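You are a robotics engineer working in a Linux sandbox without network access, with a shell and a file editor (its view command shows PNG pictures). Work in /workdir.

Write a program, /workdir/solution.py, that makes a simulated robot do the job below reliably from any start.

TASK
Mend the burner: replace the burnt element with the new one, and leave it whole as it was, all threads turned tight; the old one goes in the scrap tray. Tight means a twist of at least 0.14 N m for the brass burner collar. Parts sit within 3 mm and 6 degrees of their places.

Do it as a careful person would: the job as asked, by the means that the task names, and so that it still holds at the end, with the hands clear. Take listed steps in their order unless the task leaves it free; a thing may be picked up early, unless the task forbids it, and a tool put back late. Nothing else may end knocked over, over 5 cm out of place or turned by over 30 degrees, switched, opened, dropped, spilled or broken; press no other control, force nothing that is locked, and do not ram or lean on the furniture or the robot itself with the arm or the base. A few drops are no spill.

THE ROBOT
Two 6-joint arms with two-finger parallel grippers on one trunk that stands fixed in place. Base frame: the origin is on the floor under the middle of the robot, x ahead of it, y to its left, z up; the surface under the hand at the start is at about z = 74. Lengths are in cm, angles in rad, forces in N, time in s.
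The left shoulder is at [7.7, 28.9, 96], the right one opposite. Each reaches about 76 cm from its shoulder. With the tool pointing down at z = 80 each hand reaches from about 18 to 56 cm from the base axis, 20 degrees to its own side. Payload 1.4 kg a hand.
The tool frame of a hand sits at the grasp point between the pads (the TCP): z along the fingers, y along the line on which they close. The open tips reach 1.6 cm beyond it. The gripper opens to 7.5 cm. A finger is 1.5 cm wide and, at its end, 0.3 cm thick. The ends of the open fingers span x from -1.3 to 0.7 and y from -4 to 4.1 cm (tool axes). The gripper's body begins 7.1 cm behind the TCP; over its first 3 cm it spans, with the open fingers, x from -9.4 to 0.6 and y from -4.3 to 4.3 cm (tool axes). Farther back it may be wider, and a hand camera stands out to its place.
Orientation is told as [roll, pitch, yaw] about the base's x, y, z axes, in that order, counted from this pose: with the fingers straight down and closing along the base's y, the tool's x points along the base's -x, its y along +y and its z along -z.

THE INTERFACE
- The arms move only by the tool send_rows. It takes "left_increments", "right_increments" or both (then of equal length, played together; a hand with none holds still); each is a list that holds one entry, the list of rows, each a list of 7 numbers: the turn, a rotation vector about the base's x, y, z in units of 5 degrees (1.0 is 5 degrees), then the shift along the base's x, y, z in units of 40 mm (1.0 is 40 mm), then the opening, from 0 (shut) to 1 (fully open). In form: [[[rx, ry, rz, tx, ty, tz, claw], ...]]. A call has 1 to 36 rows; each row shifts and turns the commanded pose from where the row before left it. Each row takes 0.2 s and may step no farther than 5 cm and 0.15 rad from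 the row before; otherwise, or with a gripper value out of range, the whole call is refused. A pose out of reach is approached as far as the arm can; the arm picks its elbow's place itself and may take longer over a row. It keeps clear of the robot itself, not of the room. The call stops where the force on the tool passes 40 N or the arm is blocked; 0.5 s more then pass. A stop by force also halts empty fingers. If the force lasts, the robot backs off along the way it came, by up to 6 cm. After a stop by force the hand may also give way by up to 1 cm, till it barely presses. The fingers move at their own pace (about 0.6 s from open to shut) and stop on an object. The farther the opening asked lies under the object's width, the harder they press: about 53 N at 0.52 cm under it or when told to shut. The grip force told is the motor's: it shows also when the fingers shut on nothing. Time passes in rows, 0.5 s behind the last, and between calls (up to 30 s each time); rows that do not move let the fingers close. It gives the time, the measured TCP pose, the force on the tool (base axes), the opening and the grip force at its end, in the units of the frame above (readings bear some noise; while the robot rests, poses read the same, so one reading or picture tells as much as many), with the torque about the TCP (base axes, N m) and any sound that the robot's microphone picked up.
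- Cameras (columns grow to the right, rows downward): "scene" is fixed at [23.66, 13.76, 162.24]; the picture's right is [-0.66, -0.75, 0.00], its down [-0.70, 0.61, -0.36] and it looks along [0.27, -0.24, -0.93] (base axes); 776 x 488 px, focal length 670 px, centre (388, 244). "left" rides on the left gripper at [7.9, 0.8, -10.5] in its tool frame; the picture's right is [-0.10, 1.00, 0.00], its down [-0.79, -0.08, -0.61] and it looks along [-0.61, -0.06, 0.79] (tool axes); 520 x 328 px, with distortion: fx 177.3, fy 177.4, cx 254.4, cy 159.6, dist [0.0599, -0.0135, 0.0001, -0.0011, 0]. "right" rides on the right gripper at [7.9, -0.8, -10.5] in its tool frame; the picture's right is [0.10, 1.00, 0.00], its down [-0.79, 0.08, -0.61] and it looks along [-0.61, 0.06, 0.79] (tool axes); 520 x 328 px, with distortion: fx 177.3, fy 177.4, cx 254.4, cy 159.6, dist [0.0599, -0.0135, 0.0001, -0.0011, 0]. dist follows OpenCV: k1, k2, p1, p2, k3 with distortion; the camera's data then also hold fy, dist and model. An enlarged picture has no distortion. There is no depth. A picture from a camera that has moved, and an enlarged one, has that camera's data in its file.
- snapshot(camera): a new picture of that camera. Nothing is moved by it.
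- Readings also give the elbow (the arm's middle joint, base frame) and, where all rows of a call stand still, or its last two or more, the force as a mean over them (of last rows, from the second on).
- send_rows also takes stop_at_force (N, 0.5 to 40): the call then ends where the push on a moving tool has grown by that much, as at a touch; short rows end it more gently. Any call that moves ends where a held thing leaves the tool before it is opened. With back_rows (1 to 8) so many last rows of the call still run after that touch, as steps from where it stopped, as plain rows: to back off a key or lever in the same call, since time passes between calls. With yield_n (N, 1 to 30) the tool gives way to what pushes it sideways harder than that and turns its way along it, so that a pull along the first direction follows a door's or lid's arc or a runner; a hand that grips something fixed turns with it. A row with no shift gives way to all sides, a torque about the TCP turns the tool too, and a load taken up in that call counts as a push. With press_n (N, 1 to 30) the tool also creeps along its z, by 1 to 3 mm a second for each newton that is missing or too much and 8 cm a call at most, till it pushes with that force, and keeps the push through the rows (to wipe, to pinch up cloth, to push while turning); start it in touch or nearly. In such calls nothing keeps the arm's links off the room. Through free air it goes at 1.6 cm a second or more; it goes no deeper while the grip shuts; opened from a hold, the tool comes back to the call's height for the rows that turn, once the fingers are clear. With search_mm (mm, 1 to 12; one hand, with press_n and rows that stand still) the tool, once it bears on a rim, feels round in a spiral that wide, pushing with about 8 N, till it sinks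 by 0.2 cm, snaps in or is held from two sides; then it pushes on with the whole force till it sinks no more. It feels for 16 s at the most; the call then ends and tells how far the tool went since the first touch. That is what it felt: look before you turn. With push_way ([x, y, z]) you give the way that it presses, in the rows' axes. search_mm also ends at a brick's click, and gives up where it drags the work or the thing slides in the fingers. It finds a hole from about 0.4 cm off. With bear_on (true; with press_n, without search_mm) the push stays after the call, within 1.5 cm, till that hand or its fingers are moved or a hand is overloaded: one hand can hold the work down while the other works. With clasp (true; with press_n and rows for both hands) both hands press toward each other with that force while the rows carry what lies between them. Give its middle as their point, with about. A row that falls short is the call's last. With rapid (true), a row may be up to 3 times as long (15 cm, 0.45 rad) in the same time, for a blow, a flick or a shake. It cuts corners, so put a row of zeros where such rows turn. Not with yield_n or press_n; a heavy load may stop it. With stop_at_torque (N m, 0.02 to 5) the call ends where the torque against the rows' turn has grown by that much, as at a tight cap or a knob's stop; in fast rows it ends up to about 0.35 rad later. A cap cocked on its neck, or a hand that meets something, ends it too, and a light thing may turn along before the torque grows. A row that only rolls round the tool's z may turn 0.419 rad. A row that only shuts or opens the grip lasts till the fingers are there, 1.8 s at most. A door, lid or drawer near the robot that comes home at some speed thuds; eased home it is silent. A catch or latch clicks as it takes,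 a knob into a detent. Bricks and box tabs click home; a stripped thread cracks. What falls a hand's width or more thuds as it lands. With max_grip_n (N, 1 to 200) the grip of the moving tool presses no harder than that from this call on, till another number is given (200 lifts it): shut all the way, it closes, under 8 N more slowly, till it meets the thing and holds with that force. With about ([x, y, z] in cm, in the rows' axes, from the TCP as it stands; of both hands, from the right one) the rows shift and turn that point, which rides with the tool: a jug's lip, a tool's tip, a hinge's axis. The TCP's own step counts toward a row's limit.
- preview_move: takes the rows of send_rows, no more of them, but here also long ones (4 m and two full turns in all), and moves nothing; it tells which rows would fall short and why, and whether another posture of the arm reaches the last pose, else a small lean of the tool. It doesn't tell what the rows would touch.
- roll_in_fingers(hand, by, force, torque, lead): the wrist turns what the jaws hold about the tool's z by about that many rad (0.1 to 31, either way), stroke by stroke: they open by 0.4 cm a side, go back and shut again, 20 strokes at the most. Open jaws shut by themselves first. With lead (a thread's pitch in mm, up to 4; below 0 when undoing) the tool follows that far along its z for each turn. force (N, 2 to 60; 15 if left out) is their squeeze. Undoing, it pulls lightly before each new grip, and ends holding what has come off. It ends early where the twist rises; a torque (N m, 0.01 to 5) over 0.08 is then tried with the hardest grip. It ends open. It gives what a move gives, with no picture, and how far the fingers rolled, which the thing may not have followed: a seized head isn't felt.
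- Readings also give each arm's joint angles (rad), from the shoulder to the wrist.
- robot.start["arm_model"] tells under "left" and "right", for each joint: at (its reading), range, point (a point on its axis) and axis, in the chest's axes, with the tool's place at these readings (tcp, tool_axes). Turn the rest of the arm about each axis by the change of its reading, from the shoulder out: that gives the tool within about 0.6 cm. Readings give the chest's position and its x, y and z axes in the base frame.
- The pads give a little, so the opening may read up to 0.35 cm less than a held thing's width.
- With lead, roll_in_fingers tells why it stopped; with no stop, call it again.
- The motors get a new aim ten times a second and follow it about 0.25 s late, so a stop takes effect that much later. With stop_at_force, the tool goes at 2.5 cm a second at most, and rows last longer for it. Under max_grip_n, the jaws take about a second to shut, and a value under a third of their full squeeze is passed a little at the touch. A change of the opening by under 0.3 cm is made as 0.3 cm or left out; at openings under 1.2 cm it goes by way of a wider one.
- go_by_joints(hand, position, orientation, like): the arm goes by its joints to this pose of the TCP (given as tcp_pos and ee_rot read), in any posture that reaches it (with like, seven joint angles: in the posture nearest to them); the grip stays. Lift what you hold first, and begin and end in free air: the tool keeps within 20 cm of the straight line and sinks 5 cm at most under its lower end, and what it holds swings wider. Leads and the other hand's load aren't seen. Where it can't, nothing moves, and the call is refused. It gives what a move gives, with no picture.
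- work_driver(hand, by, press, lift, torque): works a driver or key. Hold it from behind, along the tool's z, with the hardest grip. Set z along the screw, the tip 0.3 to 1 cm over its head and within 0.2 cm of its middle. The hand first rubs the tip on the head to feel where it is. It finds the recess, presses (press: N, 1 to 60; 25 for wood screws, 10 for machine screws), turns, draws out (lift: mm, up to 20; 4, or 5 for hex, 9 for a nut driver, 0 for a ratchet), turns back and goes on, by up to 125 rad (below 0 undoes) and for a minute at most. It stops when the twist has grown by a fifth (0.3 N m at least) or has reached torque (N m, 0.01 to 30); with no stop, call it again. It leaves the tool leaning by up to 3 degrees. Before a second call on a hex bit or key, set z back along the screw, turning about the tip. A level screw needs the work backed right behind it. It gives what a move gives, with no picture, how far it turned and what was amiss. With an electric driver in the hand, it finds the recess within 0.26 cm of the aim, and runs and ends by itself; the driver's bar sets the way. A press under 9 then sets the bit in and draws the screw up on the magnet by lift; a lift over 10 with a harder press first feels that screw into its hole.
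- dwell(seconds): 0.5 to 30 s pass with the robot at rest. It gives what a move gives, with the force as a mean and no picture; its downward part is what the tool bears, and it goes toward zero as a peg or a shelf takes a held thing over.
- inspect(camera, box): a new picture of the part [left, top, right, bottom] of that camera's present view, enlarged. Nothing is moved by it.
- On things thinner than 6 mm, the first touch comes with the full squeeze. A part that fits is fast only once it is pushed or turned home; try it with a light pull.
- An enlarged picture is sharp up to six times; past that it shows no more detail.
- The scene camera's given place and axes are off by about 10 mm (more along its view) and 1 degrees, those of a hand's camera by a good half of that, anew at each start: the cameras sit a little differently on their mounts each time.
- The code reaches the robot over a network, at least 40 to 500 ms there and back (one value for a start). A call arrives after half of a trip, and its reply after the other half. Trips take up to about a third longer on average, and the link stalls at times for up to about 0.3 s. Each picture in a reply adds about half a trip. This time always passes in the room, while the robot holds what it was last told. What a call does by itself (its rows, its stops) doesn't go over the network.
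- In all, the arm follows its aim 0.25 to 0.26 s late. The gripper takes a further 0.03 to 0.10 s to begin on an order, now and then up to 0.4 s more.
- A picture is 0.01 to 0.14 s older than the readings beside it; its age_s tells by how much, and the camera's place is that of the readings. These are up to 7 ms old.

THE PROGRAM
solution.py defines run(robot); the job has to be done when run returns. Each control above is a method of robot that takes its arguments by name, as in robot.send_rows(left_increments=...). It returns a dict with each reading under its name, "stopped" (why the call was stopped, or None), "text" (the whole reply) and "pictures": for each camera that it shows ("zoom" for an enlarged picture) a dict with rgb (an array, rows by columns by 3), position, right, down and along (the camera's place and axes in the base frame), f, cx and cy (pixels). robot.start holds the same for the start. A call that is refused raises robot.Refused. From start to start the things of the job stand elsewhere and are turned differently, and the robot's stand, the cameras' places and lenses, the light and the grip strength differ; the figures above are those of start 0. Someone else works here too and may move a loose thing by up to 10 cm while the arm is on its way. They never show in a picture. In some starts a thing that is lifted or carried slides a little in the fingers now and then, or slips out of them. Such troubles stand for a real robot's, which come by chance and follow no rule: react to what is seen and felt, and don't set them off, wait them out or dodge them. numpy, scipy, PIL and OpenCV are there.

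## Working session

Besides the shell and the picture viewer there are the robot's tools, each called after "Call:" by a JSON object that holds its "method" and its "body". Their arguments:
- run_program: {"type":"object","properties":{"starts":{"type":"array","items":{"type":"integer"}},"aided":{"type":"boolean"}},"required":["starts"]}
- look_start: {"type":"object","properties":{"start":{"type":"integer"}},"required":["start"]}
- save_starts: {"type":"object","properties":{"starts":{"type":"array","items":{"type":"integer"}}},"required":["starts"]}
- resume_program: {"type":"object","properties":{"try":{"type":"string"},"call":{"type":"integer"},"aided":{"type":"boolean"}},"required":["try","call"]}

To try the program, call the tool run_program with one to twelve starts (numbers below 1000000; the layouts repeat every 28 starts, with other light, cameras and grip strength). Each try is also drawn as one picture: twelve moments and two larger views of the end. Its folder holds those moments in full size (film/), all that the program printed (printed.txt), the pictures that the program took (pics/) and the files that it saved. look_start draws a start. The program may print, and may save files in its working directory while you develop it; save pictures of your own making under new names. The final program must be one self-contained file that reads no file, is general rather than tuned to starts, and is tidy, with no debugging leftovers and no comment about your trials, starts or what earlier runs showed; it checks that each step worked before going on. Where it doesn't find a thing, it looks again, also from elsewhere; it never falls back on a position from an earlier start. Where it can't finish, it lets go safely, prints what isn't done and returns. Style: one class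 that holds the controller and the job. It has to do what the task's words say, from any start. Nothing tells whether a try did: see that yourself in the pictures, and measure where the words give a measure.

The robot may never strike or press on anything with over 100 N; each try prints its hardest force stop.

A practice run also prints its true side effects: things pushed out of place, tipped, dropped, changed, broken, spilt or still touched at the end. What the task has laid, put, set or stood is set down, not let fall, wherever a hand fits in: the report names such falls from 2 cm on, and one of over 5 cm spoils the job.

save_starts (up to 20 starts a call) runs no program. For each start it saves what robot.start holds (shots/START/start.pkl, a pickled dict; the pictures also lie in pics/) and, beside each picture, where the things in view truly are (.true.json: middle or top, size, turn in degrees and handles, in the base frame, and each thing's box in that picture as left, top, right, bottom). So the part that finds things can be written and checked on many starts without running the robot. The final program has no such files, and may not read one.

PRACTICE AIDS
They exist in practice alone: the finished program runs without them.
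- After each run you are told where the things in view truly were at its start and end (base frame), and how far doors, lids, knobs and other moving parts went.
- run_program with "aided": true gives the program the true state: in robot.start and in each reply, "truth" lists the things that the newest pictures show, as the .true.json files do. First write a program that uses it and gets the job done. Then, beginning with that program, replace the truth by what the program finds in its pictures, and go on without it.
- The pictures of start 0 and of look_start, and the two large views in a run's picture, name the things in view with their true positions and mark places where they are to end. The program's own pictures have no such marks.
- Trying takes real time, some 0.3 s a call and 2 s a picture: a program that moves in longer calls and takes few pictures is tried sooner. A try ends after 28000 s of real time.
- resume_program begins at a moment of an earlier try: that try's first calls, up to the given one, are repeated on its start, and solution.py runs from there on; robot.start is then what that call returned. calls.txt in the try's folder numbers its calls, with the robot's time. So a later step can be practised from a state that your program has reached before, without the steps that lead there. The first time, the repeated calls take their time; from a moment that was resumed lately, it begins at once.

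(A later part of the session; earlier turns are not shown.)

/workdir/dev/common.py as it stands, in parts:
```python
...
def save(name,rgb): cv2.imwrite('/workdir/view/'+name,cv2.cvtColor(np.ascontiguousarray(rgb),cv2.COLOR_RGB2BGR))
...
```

View /workdir/runs/050_start120/film.png

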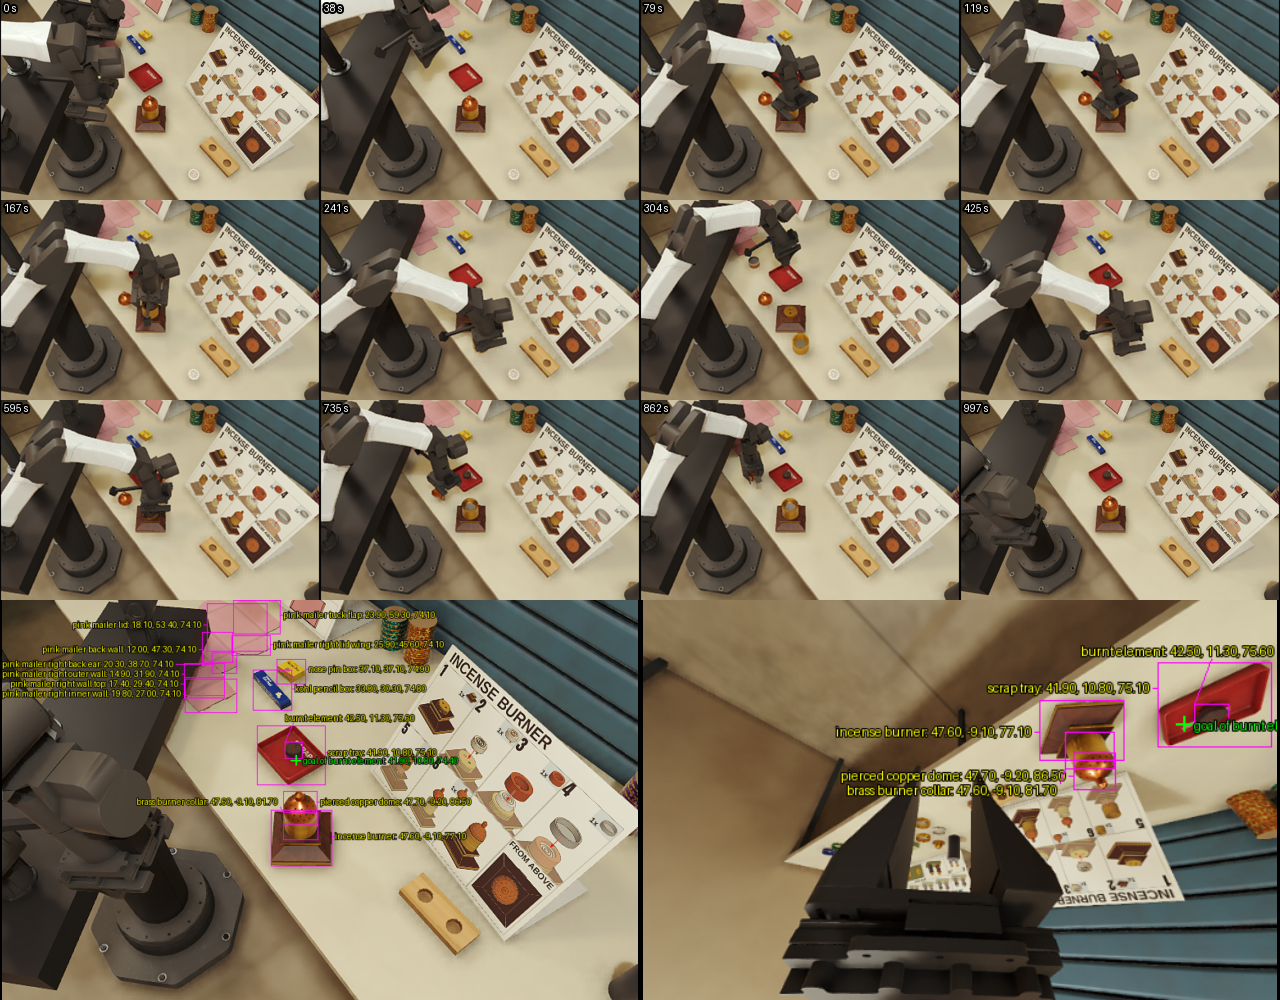

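View /workdir/runs/050_start117/film.png

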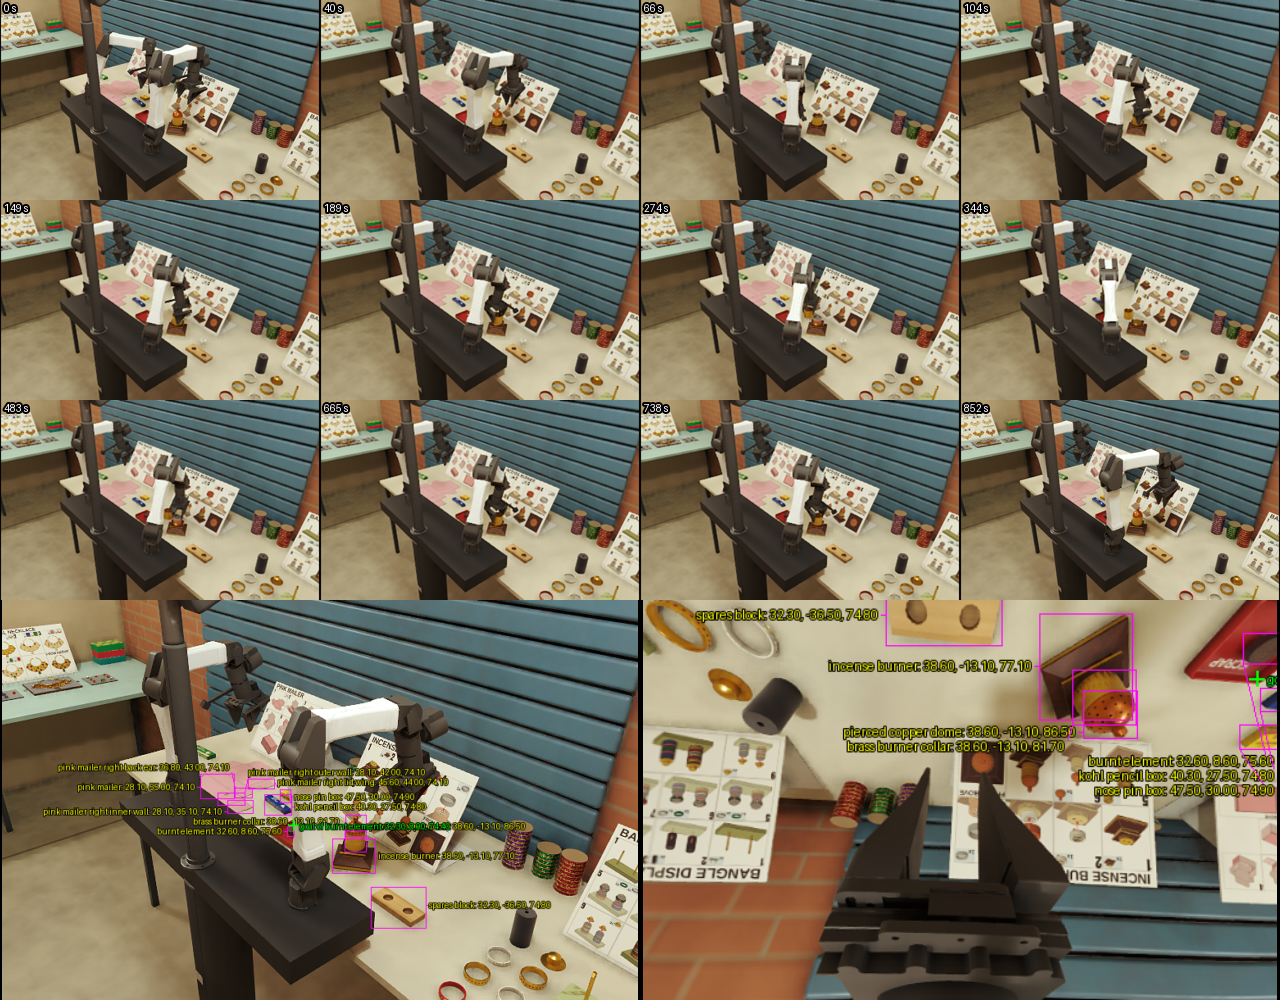

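```bash
cd /workdir; for s in 117 118 119 120 121 122 123 124 125 126 127 128; do echo "== $s"; cat runs/050_start$s/printed.txt | head -12; done; ls runs/050_start120/film
```

```text
== 117
Trying again: the guard ring with the dish did not go home.
Trying again: the guard ring with the dish did not go home.
The burner is mended. Its collar bore a twist of 0.50 N m.
== 118
The burner is mended. Its collar bore a twist of 0.56 N m.
== 119
Trying again: the guard ring with the dish slipped out of the fingers.
The burner is mended. Its collar bore a twist of 0.44 N m.
== 120
Trying again: the dome slipped out of the fingers.
Trying again: the fingers do not get round the dome.
Trying again: the dome slipped out of the fingers.
Trying again: the fingers do not get round the dome.
Trying again: the fingers do not get round the dome.
Trying again: the dome is not where it was.
The burner is mended. Its collar bore a twist of 0.33 N m.
== 121
Trying again: the burnt element is not where it was.
The burner is mended. Its collar bore a twist of 0.53 N m.
== 122
Trying again: the collar slipped out of the fingers.
The burner is mended. Its collar bore a twist of 0.33 N m.
== 123
The burner is mended. Its collar bore a twist of 0.34 N m.
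== 124
The burner is mended. Its collar bore a twist of 0.47 N m.
== 125
Trying again: the dome is not where it was.
The burner is mended. Its collar bore a twist of 0.65 N m.
== 126
The burner is mended. Its collar bore a twist of 0.68 N m.
== 127
The burner is mended. Its collar bore a twist of 0.42 N m.
== 128
The burner is mended. Its collar bore a twist of 0.39 N m.
00_0s.png
01_38s.png
02_79s.png
03_119s.png
04_167s.png
05_241s.png
06_304s.png
07_425s.png
08_595s.png
09_735s.png
10_862s.png
11_997s.png
```

```bash
cd /workdir; python - <<'E'
from PIL import Image, ImageDraw
for name, ss in (("endA", range(117,123)), ("endB", range(123,129))):
    sheet = Image.new("RGB", (1920, 900))
    for i, s in enumerate(ss):
        im = Image.open(f"runs/050_start{s}/film.png").convert("RGB").crop((0,600,1280,1000)).resize((960,300), Image.LANCZOS)
        ImageDraw.Draw(im).text((4,4), str(s), fill=(255,255,255))
        sheet.paste(im, ((i%2)*960, (i//2)*300))
    sheet.save(f"view/{name}.png")
E
sed -n 1,60p solution.py
```

```text
"""Mend the incense burner: take it apart, change the element and put it together again.

Every thing is a solid of known profile, and its pose is measured by fitting that solid's edges
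to enlarged pictures of the hand cameras. Sightings of the burner and of the hand's own fingers
also feed a Kalman filter that learns how the arm and its camera differ from their readings.
Lengths are in cm, angles in rad, and poses are 4x4 matrices.
"""
from collections import Counter, namedtuple
from contextlib import suppress
from functools import reduce
from itertools import dropwhile, islice, product

import cv2
import numpy as np
from numpy.linalg import inv, norm
from scipy.spatial.transform import Rotation

TABLE_Z = 74.0
ZENITH = np.array([40.0, 0, 5000])
SIDE = {"left": 1, "right": -1}

TABLE, WOOD, GOLD, BRASS, RIM = (170, 165, 140), (58, 28, 22), (110, 70, 22), (140, 92, 20), (105, 70, 15)
COPPER, CLAY, STEEL, SHADE, RED = (135, 55, 18), (160, 70, 38), (140, 130, 105), (84, 73, 61), (140, 30, 22)
BRICK, DIM = (120, 55, 32), (73, 62, 50)
WHITE, GREY, COIL, SOOT, EMBER = (200, 195, 175), (145, 135, 105), (140, 70, 30), (62, 50, 40), (85, 42, 28)


def element(top, side, coil):
    rings = [(r, 2.4, colour) for r, colour in zip((1.27, 1.13, 0.87, 0.72, 0.46, 0.32), (top, coil) * 3)]
    return [(0, 1, side), (1.67, 1.03, side), (1.8, 1.13, side), (1.8, 2.3, side), (1.71, 2.38, top), *rings,
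            (0, 2.4, top)]


# Profiles: radius, height, and the colour of the face that ends there.
SHAPES = {
    "base": [(0, 0.2, WOOD), (5.5, 0.23, WOOD), (5.52, 0.44, WOOD), (5.54, 1.31, GOLD), (5.52, 1.59, WOOD),
             (3.04, 3.02, WOOD), (3.05, 3.52, GOLD), (3.67, 4.5, WOOD), (3.64, 5, GOLD), (0, 5, WOOD)],
    "neck": [(0, 5, BRASS), (2.5, 5, BRASS), (2.5, 6, BRASS), (2.33, 6.22, BRASS), (0, 6.2, BRASS)],
    "collar": [(2.55, 0, BRASS), (2.96, 0.02, BRASS), (2.99, 1.7, BRASS), (2.85, 2.1, BRASS), (2.83, 3.8, BRASS),
               (2.89, 4.1, BRASS), (2.95, 5.1, BRASS), (2.61, 5.1, RIM), (2.4, 4.3, BRASS), (2, 4.28, BRASS),
               (2.06, 3.94, RIM), (2.45, 3.9, RIM), (2.55, 0, RIM)],
    "dome": [(0, 0, COPPER), (2.3, 0, COPPER), (2.4, 0.7, COPPER), (2.91, 0.68, COPPER), (2.81, 1.53, COPPER),
             (2.52, 2.18, COPPER), (1.89, 2.98, COPPER), (1.05, 3.5, COPPER), (0.39, 3.76, COPPER),
             (0.68, 4.18, COPPER), (0.68, 5.28, COPPER), (0.2, 5.8, COPPER), (0, 5.8, COPPER)],
    "ring": [(1.92, 0, CLAY), (2.34, 0, CLAY), (2.34, 1.7, CLAY), (1.49, 1.7, CLAY), (1.49, 1.45, BRICK),
             (1.92, 1.45, BRICK), (1.92, 0, BRICK)],
    "dish": [(0, 0, STEEL), (1.35, 0, SHADE), (1.35, 0.3, STEEL), (2.34, 0.3, SHADE), (2.34, 1.5, STEEL),
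             (2.1, 1.5, SHADE), (2.1, 0.5, SOOT), (0, 0.5, DIM)],
    "old": element(SOOT, SOOT, EMBER),
    "new": element(WHITE, GREY, COIL),
    "pin": [(0, 0, BRASS), (0.07, 0, BRASS), (0.17, 0.2, BRASS), (0.17, 1, BRASS)],
    "tray": [(0, 0, RED), (5, 0, RED), (5, 2.2, RED), (4.6, 2.2, RED), (4.6, 0.4, RED), (0, 0.4, RED)],
}
SQUARE = {"base", "tray"}


def up(z):
    """The pose, or the shift, z above the origin."""
    out = np.eye(4)
    out[2, 3] = z
```

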